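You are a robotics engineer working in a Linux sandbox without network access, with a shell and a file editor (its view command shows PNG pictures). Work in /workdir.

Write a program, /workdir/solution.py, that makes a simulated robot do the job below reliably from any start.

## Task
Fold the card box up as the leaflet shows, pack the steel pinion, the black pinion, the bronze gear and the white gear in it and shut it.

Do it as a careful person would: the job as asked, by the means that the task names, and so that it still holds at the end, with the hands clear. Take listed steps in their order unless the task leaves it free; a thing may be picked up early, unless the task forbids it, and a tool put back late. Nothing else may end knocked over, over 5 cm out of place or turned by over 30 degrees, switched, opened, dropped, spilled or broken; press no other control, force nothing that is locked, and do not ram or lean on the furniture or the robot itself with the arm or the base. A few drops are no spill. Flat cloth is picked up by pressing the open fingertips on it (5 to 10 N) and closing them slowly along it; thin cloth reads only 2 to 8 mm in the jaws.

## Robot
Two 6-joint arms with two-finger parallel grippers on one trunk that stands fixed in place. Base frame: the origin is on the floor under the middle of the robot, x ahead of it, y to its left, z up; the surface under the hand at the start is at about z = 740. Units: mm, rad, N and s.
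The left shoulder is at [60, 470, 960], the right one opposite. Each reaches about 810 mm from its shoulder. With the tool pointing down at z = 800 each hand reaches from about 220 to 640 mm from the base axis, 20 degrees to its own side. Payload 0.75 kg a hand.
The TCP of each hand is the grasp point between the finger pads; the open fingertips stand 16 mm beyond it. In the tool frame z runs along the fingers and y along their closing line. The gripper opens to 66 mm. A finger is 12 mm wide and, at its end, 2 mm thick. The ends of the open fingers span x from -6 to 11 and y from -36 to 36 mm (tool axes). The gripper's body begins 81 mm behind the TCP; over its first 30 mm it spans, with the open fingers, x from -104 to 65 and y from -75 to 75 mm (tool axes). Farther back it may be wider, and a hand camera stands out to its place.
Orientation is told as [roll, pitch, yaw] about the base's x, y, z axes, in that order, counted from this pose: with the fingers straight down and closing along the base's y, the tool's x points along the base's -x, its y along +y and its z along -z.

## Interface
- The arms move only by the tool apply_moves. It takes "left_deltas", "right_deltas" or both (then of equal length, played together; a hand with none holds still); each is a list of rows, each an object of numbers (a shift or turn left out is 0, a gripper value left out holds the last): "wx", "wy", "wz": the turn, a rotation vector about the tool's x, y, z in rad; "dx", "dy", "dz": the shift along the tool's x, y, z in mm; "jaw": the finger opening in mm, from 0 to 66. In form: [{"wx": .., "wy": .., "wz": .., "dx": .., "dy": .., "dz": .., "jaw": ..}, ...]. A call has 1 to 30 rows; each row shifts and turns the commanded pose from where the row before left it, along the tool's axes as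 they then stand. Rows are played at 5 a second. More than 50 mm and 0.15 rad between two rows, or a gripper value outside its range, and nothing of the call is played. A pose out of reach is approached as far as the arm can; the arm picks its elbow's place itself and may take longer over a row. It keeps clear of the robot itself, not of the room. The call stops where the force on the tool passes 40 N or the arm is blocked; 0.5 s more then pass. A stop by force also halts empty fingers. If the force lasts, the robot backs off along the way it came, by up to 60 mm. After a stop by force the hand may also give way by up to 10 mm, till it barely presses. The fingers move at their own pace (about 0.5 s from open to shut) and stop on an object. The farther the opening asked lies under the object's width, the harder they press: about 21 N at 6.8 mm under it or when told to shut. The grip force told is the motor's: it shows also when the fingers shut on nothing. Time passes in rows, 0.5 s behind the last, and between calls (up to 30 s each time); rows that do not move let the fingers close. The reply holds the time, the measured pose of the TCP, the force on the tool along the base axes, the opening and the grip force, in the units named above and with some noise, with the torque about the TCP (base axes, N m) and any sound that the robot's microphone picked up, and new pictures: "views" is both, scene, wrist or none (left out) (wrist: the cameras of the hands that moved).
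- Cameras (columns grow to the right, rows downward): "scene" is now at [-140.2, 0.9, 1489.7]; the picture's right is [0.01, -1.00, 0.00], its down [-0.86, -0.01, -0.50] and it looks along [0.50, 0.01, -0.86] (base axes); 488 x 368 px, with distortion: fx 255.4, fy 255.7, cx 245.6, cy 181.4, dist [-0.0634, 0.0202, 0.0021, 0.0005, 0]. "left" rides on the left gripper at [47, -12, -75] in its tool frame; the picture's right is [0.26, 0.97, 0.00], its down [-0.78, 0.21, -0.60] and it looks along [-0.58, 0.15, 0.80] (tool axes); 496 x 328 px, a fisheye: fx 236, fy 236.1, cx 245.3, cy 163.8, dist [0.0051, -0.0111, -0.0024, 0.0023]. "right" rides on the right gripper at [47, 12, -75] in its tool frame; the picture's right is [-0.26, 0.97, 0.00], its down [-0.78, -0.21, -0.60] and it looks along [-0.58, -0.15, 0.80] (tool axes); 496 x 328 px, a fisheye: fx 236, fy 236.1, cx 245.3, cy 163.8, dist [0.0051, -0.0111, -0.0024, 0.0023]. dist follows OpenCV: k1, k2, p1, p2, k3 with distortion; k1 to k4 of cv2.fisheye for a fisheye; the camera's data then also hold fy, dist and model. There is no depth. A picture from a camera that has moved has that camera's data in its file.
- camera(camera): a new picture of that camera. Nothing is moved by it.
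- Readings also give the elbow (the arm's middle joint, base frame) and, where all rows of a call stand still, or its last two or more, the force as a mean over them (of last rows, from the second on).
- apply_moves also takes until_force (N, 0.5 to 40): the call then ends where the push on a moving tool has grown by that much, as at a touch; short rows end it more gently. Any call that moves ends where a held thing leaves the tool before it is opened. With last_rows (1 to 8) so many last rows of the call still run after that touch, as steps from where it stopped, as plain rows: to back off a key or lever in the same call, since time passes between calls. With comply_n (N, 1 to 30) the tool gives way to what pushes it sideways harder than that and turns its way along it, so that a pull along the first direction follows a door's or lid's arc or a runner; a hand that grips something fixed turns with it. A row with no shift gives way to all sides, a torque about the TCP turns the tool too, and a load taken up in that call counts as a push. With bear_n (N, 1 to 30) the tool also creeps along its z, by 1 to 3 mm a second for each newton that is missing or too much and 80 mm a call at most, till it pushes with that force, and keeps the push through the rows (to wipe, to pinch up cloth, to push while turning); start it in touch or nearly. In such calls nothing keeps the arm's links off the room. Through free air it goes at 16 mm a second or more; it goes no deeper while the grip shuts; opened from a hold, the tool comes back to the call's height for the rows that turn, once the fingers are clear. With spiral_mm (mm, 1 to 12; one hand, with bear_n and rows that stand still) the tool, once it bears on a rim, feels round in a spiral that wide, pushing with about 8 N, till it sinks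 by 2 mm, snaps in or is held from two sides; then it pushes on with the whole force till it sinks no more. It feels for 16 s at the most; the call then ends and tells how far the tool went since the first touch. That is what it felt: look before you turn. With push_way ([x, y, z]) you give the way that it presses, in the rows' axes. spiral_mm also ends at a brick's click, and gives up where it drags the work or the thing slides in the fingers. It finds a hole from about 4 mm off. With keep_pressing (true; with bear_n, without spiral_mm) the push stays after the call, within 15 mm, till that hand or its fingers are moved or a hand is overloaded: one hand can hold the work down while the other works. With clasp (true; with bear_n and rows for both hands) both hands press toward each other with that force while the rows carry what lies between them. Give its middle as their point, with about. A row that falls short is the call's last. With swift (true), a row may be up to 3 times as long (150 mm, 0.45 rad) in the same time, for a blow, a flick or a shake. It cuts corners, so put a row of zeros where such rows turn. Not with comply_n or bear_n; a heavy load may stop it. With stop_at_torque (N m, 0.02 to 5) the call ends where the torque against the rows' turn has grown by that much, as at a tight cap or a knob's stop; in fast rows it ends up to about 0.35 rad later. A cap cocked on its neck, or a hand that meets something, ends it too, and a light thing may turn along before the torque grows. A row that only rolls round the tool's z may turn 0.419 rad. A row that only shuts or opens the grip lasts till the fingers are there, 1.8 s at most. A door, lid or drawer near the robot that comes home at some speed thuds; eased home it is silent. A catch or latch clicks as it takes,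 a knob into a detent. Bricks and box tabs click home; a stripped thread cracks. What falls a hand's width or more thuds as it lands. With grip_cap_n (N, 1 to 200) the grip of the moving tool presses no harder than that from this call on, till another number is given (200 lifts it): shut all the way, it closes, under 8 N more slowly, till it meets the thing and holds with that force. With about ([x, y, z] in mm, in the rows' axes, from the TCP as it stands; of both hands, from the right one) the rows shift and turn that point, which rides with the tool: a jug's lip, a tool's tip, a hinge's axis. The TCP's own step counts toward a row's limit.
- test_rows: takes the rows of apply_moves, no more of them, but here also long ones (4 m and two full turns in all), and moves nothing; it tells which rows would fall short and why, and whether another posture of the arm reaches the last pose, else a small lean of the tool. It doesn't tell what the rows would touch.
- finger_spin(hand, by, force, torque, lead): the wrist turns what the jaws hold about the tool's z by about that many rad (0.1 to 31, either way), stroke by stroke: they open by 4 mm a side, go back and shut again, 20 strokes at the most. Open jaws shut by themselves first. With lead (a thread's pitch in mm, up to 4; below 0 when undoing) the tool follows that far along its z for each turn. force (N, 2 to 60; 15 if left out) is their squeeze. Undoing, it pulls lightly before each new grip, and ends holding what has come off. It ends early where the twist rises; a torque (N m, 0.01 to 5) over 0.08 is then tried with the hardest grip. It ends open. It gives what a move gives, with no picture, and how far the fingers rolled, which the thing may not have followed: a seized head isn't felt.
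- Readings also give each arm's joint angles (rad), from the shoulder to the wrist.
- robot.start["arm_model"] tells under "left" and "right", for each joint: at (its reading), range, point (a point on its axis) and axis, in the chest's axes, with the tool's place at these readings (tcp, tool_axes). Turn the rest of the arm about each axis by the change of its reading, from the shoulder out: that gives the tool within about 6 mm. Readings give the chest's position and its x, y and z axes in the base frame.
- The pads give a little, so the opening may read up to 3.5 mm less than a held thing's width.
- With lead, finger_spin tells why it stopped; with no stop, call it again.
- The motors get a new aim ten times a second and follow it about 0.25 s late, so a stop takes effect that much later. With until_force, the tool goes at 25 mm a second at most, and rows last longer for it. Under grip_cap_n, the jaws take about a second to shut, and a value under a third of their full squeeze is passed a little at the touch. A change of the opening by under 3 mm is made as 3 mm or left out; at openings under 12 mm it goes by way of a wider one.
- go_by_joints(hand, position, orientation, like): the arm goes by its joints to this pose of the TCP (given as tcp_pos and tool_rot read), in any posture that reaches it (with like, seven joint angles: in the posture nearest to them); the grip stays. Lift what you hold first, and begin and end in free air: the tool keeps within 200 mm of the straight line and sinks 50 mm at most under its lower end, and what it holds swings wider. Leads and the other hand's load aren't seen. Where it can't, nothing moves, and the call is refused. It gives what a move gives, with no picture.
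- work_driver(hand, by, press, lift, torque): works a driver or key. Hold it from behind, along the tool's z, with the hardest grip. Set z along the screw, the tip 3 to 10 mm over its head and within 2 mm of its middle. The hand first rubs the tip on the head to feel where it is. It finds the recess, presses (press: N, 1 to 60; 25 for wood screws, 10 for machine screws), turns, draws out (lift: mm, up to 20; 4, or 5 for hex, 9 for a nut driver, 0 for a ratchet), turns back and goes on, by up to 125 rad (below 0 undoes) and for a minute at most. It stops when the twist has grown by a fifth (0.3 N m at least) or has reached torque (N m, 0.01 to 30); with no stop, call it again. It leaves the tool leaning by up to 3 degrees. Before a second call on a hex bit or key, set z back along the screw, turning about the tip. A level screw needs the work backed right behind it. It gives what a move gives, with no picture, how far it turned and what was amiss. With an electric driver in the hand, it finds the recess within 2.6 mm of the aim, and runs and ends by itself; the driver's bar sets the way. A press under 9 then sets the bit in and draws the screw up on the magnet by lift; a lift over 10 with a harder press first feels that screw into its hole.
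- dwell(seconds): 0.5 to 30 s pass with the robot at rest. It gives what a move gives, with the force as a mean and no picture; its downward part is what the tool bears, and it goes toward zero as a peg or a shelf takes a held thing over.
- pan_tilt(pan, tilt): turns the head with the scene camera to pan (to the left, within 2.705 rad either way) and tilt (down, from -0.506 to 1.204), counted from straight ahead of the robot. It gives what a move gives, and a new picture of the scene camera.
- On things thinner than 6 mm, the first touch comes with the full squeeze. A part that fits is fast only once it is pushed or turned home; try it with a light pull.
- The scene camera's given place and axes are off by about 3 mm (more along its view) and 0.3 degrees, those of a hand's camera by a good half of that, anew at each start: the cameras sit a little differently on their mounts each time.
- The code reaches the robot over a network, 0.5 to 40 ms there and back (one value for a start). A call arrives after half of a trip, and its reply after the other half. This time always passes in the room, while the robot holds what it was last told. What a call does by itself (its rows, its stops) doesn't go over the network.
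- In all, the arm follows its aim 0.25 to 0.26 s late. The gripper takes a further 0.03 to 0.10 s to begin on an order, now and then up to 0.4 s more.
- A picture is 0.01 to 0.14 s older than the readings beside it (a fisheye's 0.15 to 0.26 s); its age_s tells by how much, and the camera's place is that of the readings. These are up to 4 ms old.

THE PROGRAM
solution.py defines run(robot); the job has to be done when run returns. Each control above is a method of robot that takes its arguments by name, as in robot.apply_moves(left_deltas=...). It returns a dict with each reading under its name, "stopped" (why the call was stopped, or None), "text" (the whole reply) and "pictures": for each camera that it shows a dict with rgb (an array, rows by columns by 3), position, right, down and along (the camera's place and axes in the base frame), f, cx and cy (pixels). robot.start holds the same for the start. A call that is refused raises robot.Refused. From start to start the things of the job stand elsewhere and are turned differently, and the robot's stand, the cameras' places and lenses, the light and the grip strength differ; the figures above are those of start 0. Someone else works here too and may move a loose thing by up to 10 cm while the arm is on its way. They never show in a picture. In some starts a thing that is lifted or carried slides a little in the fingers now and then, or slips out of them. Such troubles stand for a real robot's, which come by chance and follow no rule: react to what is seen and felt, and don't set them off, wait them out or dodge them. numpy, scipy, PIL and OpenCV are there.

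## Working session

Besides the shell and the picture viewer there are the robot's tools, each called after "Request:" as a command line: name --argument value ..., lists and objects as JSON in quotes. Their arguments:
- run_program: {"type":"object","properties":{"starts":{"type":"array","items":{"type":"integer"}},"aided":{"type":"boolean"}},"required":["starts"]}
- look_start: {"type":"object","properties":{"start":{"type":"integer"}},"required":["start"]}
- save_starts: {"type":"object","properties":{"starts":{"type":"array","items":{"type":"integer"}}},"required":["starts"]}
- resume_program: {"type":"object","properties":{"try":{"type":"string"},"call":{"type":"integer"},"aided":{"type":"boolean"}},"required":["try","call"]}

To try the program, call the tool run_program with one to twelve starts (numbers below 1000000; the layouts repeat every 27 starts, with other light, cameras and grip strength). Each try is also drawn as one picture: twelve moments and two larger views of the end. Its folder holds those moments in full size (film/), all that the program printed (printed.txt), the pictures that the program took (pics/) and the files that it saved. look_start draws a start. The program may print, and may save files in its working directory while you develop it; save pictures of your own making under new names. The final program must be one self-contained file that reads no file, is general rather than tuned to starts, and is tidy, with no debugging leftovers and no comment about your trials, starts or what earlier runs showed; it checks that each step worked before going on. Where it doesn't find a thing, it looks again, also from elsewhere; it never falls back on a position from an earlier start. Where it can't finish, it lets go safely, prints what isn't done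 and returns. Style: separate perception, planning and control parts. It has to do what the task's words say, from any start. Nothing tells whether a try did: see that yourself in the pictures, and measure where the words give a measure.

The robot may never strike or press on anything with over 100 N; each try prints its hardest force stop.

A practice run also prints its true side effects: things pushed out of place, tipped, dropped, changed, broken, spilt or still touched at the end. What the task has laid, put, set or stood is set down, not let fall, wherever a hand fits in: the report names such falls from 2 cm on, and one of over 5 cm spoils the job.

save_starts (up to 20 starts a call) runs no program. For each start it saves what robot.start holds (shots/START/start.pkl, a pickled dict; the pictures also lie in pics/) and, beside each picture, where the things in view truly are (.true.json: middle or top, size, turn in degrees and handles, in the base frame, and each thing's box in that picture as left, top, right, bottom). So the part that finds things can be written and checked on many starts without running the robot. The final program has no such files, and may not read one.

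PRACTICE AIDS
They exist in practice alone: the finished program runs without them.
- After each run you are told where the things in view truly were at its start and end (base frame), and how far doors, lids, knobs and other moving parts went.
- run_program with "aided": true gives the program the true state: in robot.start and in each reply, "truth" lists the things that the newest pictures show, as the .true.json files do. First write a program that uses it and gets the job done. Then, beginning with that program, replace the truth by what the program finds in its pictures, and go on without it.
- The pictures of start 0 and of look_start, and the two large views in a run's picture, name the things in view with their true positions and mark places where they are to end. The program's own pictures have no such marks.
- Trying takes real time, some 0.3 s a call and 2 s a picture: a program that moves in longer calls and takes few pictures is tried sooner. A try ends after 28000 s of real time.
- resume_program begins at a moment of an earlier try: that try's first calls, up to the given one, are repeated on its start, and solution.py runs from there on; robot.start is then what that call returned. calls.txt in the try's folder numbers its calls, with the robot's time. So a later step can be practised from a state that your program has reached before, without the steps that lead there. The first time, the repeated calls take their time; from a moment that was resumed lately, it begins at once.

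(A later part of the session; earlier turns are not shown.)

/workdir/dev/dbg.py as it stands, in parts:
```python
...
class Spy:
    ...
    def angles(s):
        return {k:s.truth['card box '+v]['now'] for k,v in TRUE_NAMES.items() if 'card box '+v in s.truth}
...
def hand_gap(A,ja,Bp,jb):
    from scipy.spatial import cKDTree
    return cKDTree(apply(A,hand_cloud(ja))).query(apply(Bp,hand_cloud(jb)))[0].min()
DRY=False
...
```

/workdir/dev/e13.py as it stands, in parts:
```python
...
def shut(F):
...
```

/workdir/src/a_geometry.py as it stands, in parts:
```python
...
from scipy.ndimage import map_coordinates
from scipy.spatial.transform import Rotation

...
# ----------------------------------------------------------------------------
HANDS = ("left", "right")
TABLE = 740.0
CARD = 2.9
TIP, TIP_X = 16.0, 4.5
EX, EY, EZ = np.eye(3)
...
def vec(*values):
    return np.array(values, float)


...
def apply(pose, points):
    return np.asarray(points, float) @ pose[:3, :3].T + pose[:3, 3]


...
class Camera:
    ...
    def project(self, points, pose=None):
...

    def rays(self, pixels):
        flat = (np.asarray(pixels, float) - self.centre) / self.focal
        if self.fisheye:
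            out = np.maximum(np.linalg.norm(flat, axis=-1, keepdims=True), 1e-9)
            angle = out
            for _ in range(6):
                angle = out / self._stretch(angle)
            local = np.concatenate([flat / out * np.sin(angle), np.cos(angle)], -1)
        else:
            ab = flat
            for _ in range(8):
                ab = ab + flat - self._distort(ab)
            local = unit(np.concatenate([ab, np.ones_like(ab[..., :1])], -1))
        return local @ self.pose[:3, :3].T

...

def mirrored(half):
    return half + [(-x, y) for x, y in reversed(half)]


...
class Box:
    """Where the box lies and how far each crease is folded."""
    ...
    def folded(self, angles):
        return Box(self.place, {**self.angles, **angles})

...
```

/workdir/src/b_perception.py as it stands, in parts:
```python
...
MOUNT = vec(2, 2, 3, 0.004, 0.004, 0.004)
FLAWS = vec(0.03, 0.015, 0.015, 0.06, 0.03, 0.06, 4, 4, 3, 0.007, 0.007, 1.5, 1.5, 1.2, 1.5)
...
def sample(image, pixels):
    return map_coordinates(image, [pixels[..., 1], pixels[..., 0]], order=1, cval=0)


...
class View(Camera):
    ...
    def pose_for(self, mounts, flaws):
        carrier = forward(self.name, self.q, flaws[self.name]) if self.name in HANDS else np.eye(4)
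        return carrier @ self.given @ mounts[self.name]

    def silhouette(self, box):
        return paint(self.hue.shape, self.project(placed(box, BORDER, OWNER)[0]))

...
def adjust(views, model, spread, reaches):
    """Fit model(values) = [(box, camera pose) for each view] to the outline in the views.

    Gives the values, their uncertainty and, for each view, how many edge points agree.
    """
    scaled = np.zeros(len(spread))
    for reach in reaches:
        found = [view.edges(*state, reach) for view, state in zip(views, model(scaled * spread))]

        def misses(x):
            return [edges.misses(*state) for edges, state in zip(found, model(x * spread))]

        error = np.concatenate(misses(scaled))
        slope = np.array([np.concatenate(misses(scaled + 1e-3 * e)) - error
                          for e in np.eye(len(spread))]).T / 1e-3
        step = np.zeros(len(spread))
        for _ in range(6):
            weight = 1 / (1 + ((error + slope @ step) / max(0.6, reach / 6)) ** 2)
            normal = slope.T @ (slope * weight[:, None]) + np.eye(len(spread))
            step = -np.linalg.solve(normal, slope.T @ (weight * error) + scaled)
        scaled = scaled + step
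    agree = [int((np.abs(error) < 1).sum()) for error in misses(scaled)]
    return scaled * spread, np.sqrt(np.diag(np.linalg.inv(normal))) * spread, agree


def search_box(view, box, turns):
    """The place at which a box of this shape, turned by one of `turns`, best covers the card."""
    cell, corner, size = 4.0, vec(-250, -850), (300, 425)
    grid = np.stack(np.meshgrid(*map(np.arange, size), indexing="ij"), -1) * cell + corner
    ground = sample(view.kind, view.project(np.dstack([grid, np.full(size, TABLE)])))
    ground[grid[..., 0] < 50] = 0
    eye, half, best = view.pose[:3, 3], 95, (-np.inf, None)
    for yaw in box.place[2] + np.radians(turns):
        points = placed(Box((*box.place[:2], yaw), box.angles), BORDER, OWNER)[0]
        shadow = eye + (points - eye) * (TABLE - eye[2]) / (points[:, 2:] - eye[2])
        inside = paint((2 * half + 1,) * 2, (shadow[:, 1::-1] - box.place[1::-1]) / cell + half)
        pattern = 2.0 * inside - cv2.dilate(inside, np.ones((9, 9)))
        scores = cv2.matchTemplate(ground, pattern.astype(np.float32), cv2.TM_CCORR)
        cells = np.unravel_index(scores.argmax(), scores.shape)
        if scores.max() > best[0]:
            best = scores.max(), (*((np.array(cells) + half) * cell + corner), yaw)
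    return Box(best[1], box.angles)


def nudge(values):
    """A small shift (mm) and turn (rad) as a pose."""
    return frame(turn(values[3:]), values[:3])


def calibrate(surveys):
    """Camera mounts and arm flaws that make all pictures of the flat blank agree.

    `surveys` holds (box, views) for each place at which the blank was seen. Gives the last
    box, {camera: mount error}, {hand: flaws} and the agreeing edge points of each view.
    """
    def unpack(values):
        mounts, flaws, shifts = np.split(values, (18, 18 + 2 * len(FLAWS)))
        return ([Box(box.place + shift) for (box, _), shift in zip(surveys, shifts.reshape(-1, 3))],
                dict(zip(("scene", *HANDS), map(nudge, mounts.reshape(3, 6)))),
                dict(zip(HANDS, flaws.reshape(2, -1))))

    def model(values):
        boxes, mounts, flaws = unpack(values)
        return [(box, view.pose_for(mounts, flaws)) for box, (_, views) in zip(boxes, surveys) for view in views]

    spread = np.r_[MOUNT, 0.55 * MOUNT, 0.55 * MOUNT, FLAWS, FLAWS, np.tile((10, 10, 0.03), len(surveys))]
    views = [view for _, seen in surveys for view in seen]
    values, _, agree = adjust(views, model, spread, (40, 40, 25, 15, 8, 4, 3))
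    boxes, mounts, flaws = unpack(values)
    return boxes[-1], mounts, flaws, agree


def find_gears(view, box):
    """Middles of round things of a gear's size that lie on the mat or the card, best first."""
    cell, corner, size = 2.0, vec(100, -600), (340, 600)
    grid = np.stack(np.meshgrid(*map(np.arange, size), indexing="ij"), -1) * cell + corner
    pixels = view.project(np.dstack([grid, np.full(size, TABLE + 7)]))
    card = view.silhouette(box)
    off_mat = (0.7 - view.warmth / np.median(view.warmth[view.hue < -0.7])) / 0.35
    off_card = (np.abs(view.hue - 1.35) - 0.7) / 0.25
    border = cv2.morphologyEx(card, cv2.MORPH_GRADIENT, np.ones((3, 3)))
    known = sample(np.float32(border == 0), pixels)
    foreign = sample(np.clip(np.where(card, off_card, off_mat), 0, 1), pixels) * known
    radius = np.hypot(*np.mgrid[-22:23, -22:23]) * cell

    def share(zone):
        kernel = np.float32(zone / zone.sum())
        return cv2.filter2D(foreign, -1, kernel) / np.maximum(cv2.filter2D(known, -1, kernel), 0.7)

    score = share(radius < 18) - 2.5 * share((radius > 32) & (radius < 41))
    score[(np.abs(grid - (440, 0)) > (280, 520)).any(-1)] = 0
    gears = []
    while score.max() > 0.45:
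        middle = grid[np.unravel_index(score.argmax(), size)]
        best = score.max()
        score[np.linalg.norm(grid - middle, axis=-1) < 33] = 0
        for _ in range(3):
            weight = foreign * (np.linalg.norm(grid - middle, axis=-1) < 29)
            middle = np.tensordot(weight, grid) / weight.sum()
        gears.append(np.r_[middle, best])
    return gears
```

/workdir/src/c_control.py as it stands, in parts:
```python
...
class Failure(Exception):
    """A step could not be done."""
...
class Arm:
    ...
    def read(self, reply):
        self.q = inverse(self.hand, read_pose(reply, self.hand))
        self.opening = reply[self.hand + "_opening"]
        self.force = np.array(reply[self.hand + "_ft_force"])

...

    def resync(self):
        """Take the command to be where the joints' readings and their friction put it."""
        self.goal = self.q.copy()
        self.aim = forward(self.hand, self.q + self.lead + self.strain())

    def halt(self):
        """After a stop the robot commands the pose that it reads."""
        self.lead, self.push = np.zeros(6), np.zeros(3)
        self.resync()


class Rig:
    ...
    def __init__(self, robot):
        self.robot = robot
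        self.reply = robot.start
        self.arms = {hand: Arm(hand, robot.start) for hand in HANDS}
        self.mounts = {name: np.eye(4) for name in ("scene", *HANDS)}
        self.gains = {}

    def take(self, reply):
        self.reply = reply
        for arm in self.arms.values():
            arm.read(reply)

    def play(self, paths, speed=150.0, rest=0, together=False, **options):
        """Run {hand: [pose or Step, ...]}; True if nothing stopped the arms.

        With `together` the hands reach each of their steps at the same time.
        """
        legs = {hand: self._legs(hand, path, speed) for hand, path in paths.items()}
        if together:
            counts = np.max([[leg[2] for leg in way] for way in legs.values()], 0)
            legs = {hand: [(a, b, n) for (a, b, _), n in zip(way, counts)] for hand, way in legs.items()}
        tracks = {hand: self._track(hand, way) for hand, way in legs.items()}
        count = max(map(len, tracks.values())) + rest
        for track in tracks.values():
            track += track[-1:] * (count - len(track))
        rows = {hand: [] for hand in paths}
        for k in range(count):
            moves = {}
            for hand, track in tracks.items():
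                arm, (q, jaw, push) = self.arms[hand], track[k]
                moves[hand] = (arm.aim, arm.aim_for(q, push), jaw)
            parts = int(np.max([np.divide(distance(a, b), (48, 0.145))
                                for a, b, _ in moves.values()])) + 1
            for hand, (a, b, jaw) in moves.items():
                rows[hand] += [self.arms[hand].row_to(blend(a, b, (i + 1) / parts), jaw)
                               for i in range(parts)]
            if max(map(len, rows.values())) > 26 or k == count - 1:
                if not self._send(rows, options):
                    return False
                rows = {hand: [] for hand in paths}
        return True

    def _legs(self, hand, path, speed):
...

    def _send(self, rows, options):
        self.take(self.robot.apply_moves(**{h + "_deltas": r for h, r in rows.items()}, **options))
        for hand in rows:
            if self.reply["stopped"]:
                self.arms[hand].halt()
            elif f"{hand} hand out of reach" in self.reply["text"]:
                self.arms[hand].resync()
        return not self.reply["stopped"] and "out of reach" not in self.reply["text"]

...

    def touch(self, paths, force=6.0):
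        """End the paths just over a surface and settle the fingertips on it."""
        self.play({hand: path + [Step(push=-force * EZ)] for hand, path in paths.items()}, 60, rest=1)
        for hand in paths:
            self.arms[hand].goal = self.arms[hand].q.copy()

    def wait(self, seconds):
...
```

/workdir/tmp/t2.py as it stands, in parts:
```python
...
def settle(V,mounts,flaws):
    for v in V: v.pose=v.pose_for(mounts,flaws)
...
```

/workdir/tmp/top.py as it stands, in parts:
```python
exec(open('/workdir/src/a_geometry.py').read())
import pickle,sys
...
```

View /workdir/tmp/a.png

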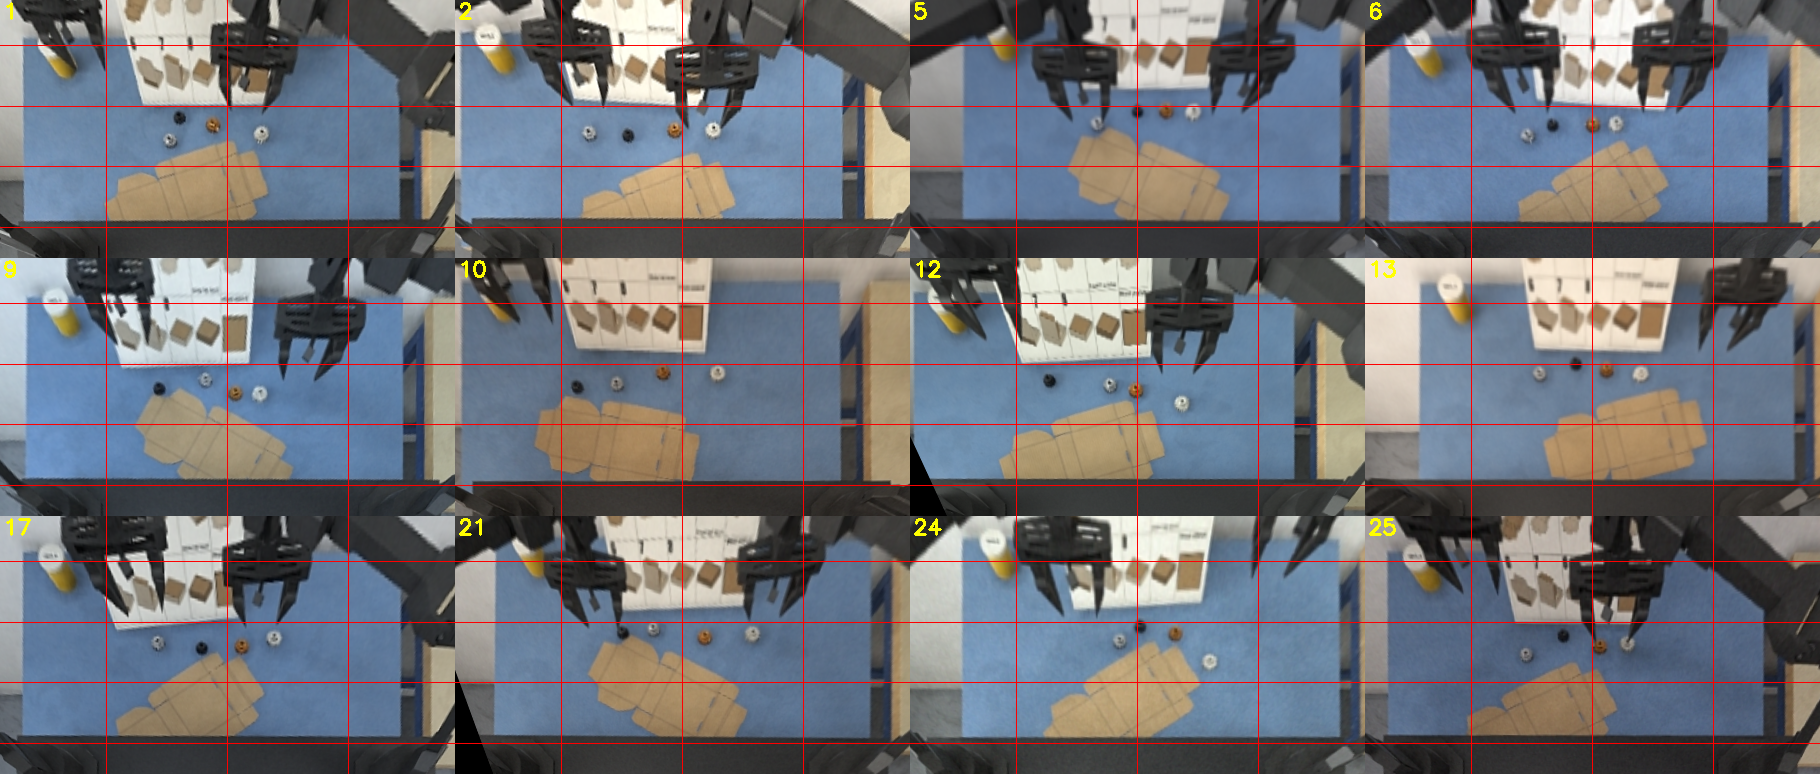

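```bash
cd /workdir && cp src/d_plan.py dev/d_plan_old.py && cp dev/dbg.py dev/dbg_old.py
python3 - <<'E'
p='src/b_perception.py'; s=open(p).read()
s=s.replace('''        best = score.max()
        score[np.linalg''','''        score[np.linalg''').replace('gears.append(np.r_[middle, best])','gears.append(middle)')
s=s.replace('''def nudge(values):''','''def fit_box(views, box, unsure):
    """The box as the views show it. `box` is what is expected; the creases named in `unsure`
    may be anywhere, the others and the place have to be about right."""
    def cost(name, angle):
        mismatch = sum(view.mismatch(box.folded({name: angle})) for view in views)
        return mismatch + 0.25 * len(views) * abs(angle - expected[name])

    expected = box.angles
    names = [name for name in expected if expected[name] or name in unsure]
    for name in 2 * list(unsure):
        box = box.folded({name: min(range(-15, 100, 5), key=lambda angle: cost(name, angle))})

    def changed(values):
        bends = {name: box.angles[name] + bend for name, bend in zip(names, values[3:])}
        return Box(box.place + values[:3], box.angles).folded(bends)

    spread = np.r_[10, 10, 0.05, [6 if name in unsure else 2 for name in names]]
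    values, _, agree = adjust(views, lambda x: [(changed(x), view.pose) for view in views], spread, (8, 5, 3, 2))
    return changed(values), agree[0]


def nudge(values):''')
s=s.replace('''    cell, corner, size = 4.0, vec(-250, -850), (300, 425)
    grid = np.stack(np.meshgrid(*map(np.arange, size), indexing="ij"), -1) * cell + corner
    ground = sample(view.kind, view.project(np.dstack([grid, np.full(size, TABLE)])))
''','''    cell, corner = 4.0, vec(-250, -850)
    grid, pixels = view.table_grid(corner, (950, 850), cell)
    ground = sample(view.kind, pixels)
''')
s=s.replace('''    cell, corner, size = 2.0, vec(100, -600), (340, 600)
    grid = np.stack(np.meshgrid(*map(np.arange, size), indexing="ij"), -1) * cell + corner
    pixels = view.project(np.dstack([grid, np.full(size, TABLE + 7)]))
''','''    cell = 2.0
    grid, pixels = view.table_grid((100, -600), (780, 600), cell, 7)
''').replace('np.unravel_index(score.argmax(), size)','np.unravel_index(score.argmax(), score.shape)')
s=s.replace('''    def silhouette(self, box):''','''    def table_grid(self, low, high, cell, height=0):
        """A grid of (x, y) over the table, and where the picture shows it."""
        grid = np.dstack(np.mgrid[low[0]:high[0]:cell, low[1]:high[1]:cell])
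        return grid, self.project(np.dstack([grid, np.full(grid.shape[:2], TABLE + height)]))

    def silhouette(self, box):''')
s+='''

def bare_spots(view, room):
    """Places on the table that have so many mm of bare mat all round."""
    cell = 4.0
    grid, pixels = view.table_grid((200, -640), (760, 640), cell)
    bare = np.uint8(sample(view.hue, pixels) < -0.6)
    return grid[cv2.distanceTransform(np.pad(bare, 1), cv2.DIST_L2, 5)[1:-1, 1:-1] * cell > room]
'''
s=s.replace('''    """Fit model(values) = [(box, camera pose) for each view] to the outline in the views.

    Gives the values, their uncertainty and, for each view, how many edge points agree.
    """''','''    """Fit model(values) = [(box, camera pose) for each view] to the outline in the views.

    `spread` tells how large the values may be. Gives the values and, for each view, how many
    edge points agree with them.
    """''').replace('''    return scaled * spread, np.sqrt(np.diag(np.linalg.inv(normal))) * spread, agree''','''    return scaled * spread, agree''').replace('values, _, agree =','values, agree =')
a=s.index('def calibrate('); b=s.index('def find_gears')
s=s[:a]+'''def calibrate(views, box):
    """Camera mounts and arm flaws that make all pictures of the flat blank agree.

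    Gives the box, {camera: mount error}, {hand: flaws} and each view's agreeing edge points.
    """
    def unpack(values):
        shift, mounts, flaws = np.split(values, (3, 21))
        return (Box(box.place + shift), dict(zip(CAMERAS, map(nudge, mounts.reshape(3, 6)))),
                dict(zip(HANDS, flaws.reshape(2, -1))))

    def model(values):
        blank, mounts, flaws = unpack(values)
        return [(blank, view.pose_for(mounts, flaws)) for view in views]

    spread = np.r_[10, 10, 0.03, MOUNT, 0.55 * MOUNT, 0.55 * MOUNT, FLAWS, FLAWS]
    values, agree = adjust(views, model, spread, (40, 40, 25, 15, 8, 4, 3))
    return (*unpack(values), agree)


'''+s[b:]
open(p,'w').write(s)

p='src/a_geometry.py'; s=open(p).read()
s=s.replace('HANDS = ("left", "right")\n','HANDS = ("left", "right")\nCAMERAS = ("scene", *HANDS)\n')
a=s.index('    def rays(self, pixels):'); b=s.index('def mirrored')
s=s[:a].rstrip()+'\n\n\n'+s[b:]
s=s.replace('from scipy.spatial.transform import Rotation','from scipy.spatial import cKDTree\nfrom scipy.spatial.transform import Rotation')
open(p,'w').write(s)

p='src/c_control.py'; s=open(p).read()
s=s.replace('for name in ("scene", *HANDS)}','for name in CAMERAS}')
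s=s.replace('''        self.gains = {}
''','''        self.gains = {}
        self.clicks = 0
''').replace('''        self.reply = reply
        for arm''','''        self.reply = reply
        self.clicks += reply["text"].partition("heard:")[2].partition("\\n")[0].count("click")
        for arm''')
s=s.replace('''    def play(self, paths, speed=150.0, rest=0, together=False, **options):
        """Run {hand: [pose or Step, ...]}; True if nothing stopped the arms.
''','''    def play(self, paths, speed=150.0, rest=0, together=False):
        """Run {hand: [pose or Step, ...]} and so many rows at rest; fails if the arms are stopped.
''').replace('''                if not self._send(rows, options):
                    return False
                rows = {hand: [] for hand in paths}
        return True
''','''                self._send(rows)
                rows = {hand: [] for hand in paths}
''')
a=s.index('    def _send('); b=s.index('    def touch(')
s=s[:a]+'''    def _send(self, rows):
        self.take(self.robot.apply_moves(**{hand + "_deltas": r for hand, r in rows.items()}))
        if self.reply["stopped"]:
            for hand in rows:
                self.arms[hand].halt()
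            raise Failure(f"the move was stopped: {self.reply['stopped']}")
        if "out of reach" in self.reply["text"]:
            for hand in rows:
                self.arms[hand].resync()
            raise Failure("a pose was out of reach")

    def go(self, paths, speed=250.0, within=None):
        """Move through free air, then correct until the fingertips are within so many mm."""
        self.play(paths, speed, rest=1 if within else 0)
        goals = {hand: self.arms[hand].target for hand in paths}
        for _ in range(4 if within else 0):
            off = {}
            for hand, goal in goals.items():
                arm = self.arms[hand]
                if np.linalg.norm(apply(arm.pose, EZ * TIP) - apply(goal, EZ * TIP)) > within:
                    arm.resync()
                    off[hand] = [goal]
            if not off:
                break
            self.play(off, speed, rest=1)

'''+s[b:]
s=s.replace('''        for hand in paths:
            self.arms[hand].goal = self.arms[hand].q.copy()
''','''        for hand in paths:
            self.arms[hand].settle()
''').replace('''    def resync(self):
        """Take the command to be where the joints' readings and their friction put it."""
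        self.goal = self.q.copy()
''','''    def settle(self):
        """Go on from where the tool has come to rest."""
        self.goal = self.q.copy()

    def resync(self):
        """Take the command to be where the joints' readings and their friction put it."""
        self.settle()
''')
open(p,'w').write(s)
E
grep -h "heard" runs/04*/printed.txt | head -3; grep -h -i "stopped" runs/0*/printed.txt | cut -c1-220 | sort | uniq | head -12
```

```text
   [call 198] heard: click, click
   [call 193] heard: click, click
   [call 182] stopped in row 10 (right hand): the held thing left the tool; the commanded pose is now the measured one
   [call 183] stopped in row 2 (right hand): the held thing left the tool; the commanded pose is now the measured one
   [call 184] stopped in row 2 (right hand): the held thing left the tool; the commanded pose is now the measured one
   [call 186] stopped in row 2 (right hand): the held thing left the tool; the commanded pose is now the measured one
   [call 194] stopped in row 7 (right hand): the force on the tool passed its limit at 40 N (the readings are from after the stop); the commanded pose is now the measured one
   [call 312] stopped in row 2 (right hand): the force on the tool passed its limit at 42 N (the readings are from after the stop); the commanded pose is now the measured one
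   [call 315] stopped in row 2 (right hand): the force on the tool passed its limit at 40 N (the readings are from after the stop); the commanded pose is now the measured one
   [call 35] stops so far: 1, the hardest at 51 N | stopped in row 3 (right hand): the force on the tool passed its limit at 51 N (the readings are from after the stop); the commanded pose is now the measured one
   [call 36] stops so far: 2, the hardest at 51 N | stopped in row 3 (right hand): the force on the tool passed its limit at 49 N (the readings are from after the stop); the commanded pose is now the measured one
   [call 39] stops so far: 3, the hardest at 51 N | stopped in row 3 (right hand): the force on the tool passed its limit at 40 N (the readings are from after the stop); the commanded pose is now the measured one
   [call 40] stops so far: 4, the hardest at 57 N | stopped in row 3 (right hand): the force on the tool passed its limit at 57 N (the readings are from after the stop); the commanded pose is now the measured one
   [call 41] stops so far: 5, the hardest at 57 N | stopped in row 3 (right hand): the force on the tool passed its limit at 56 N (the readings are from after the stop); the commanded pose is now the measured one
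```

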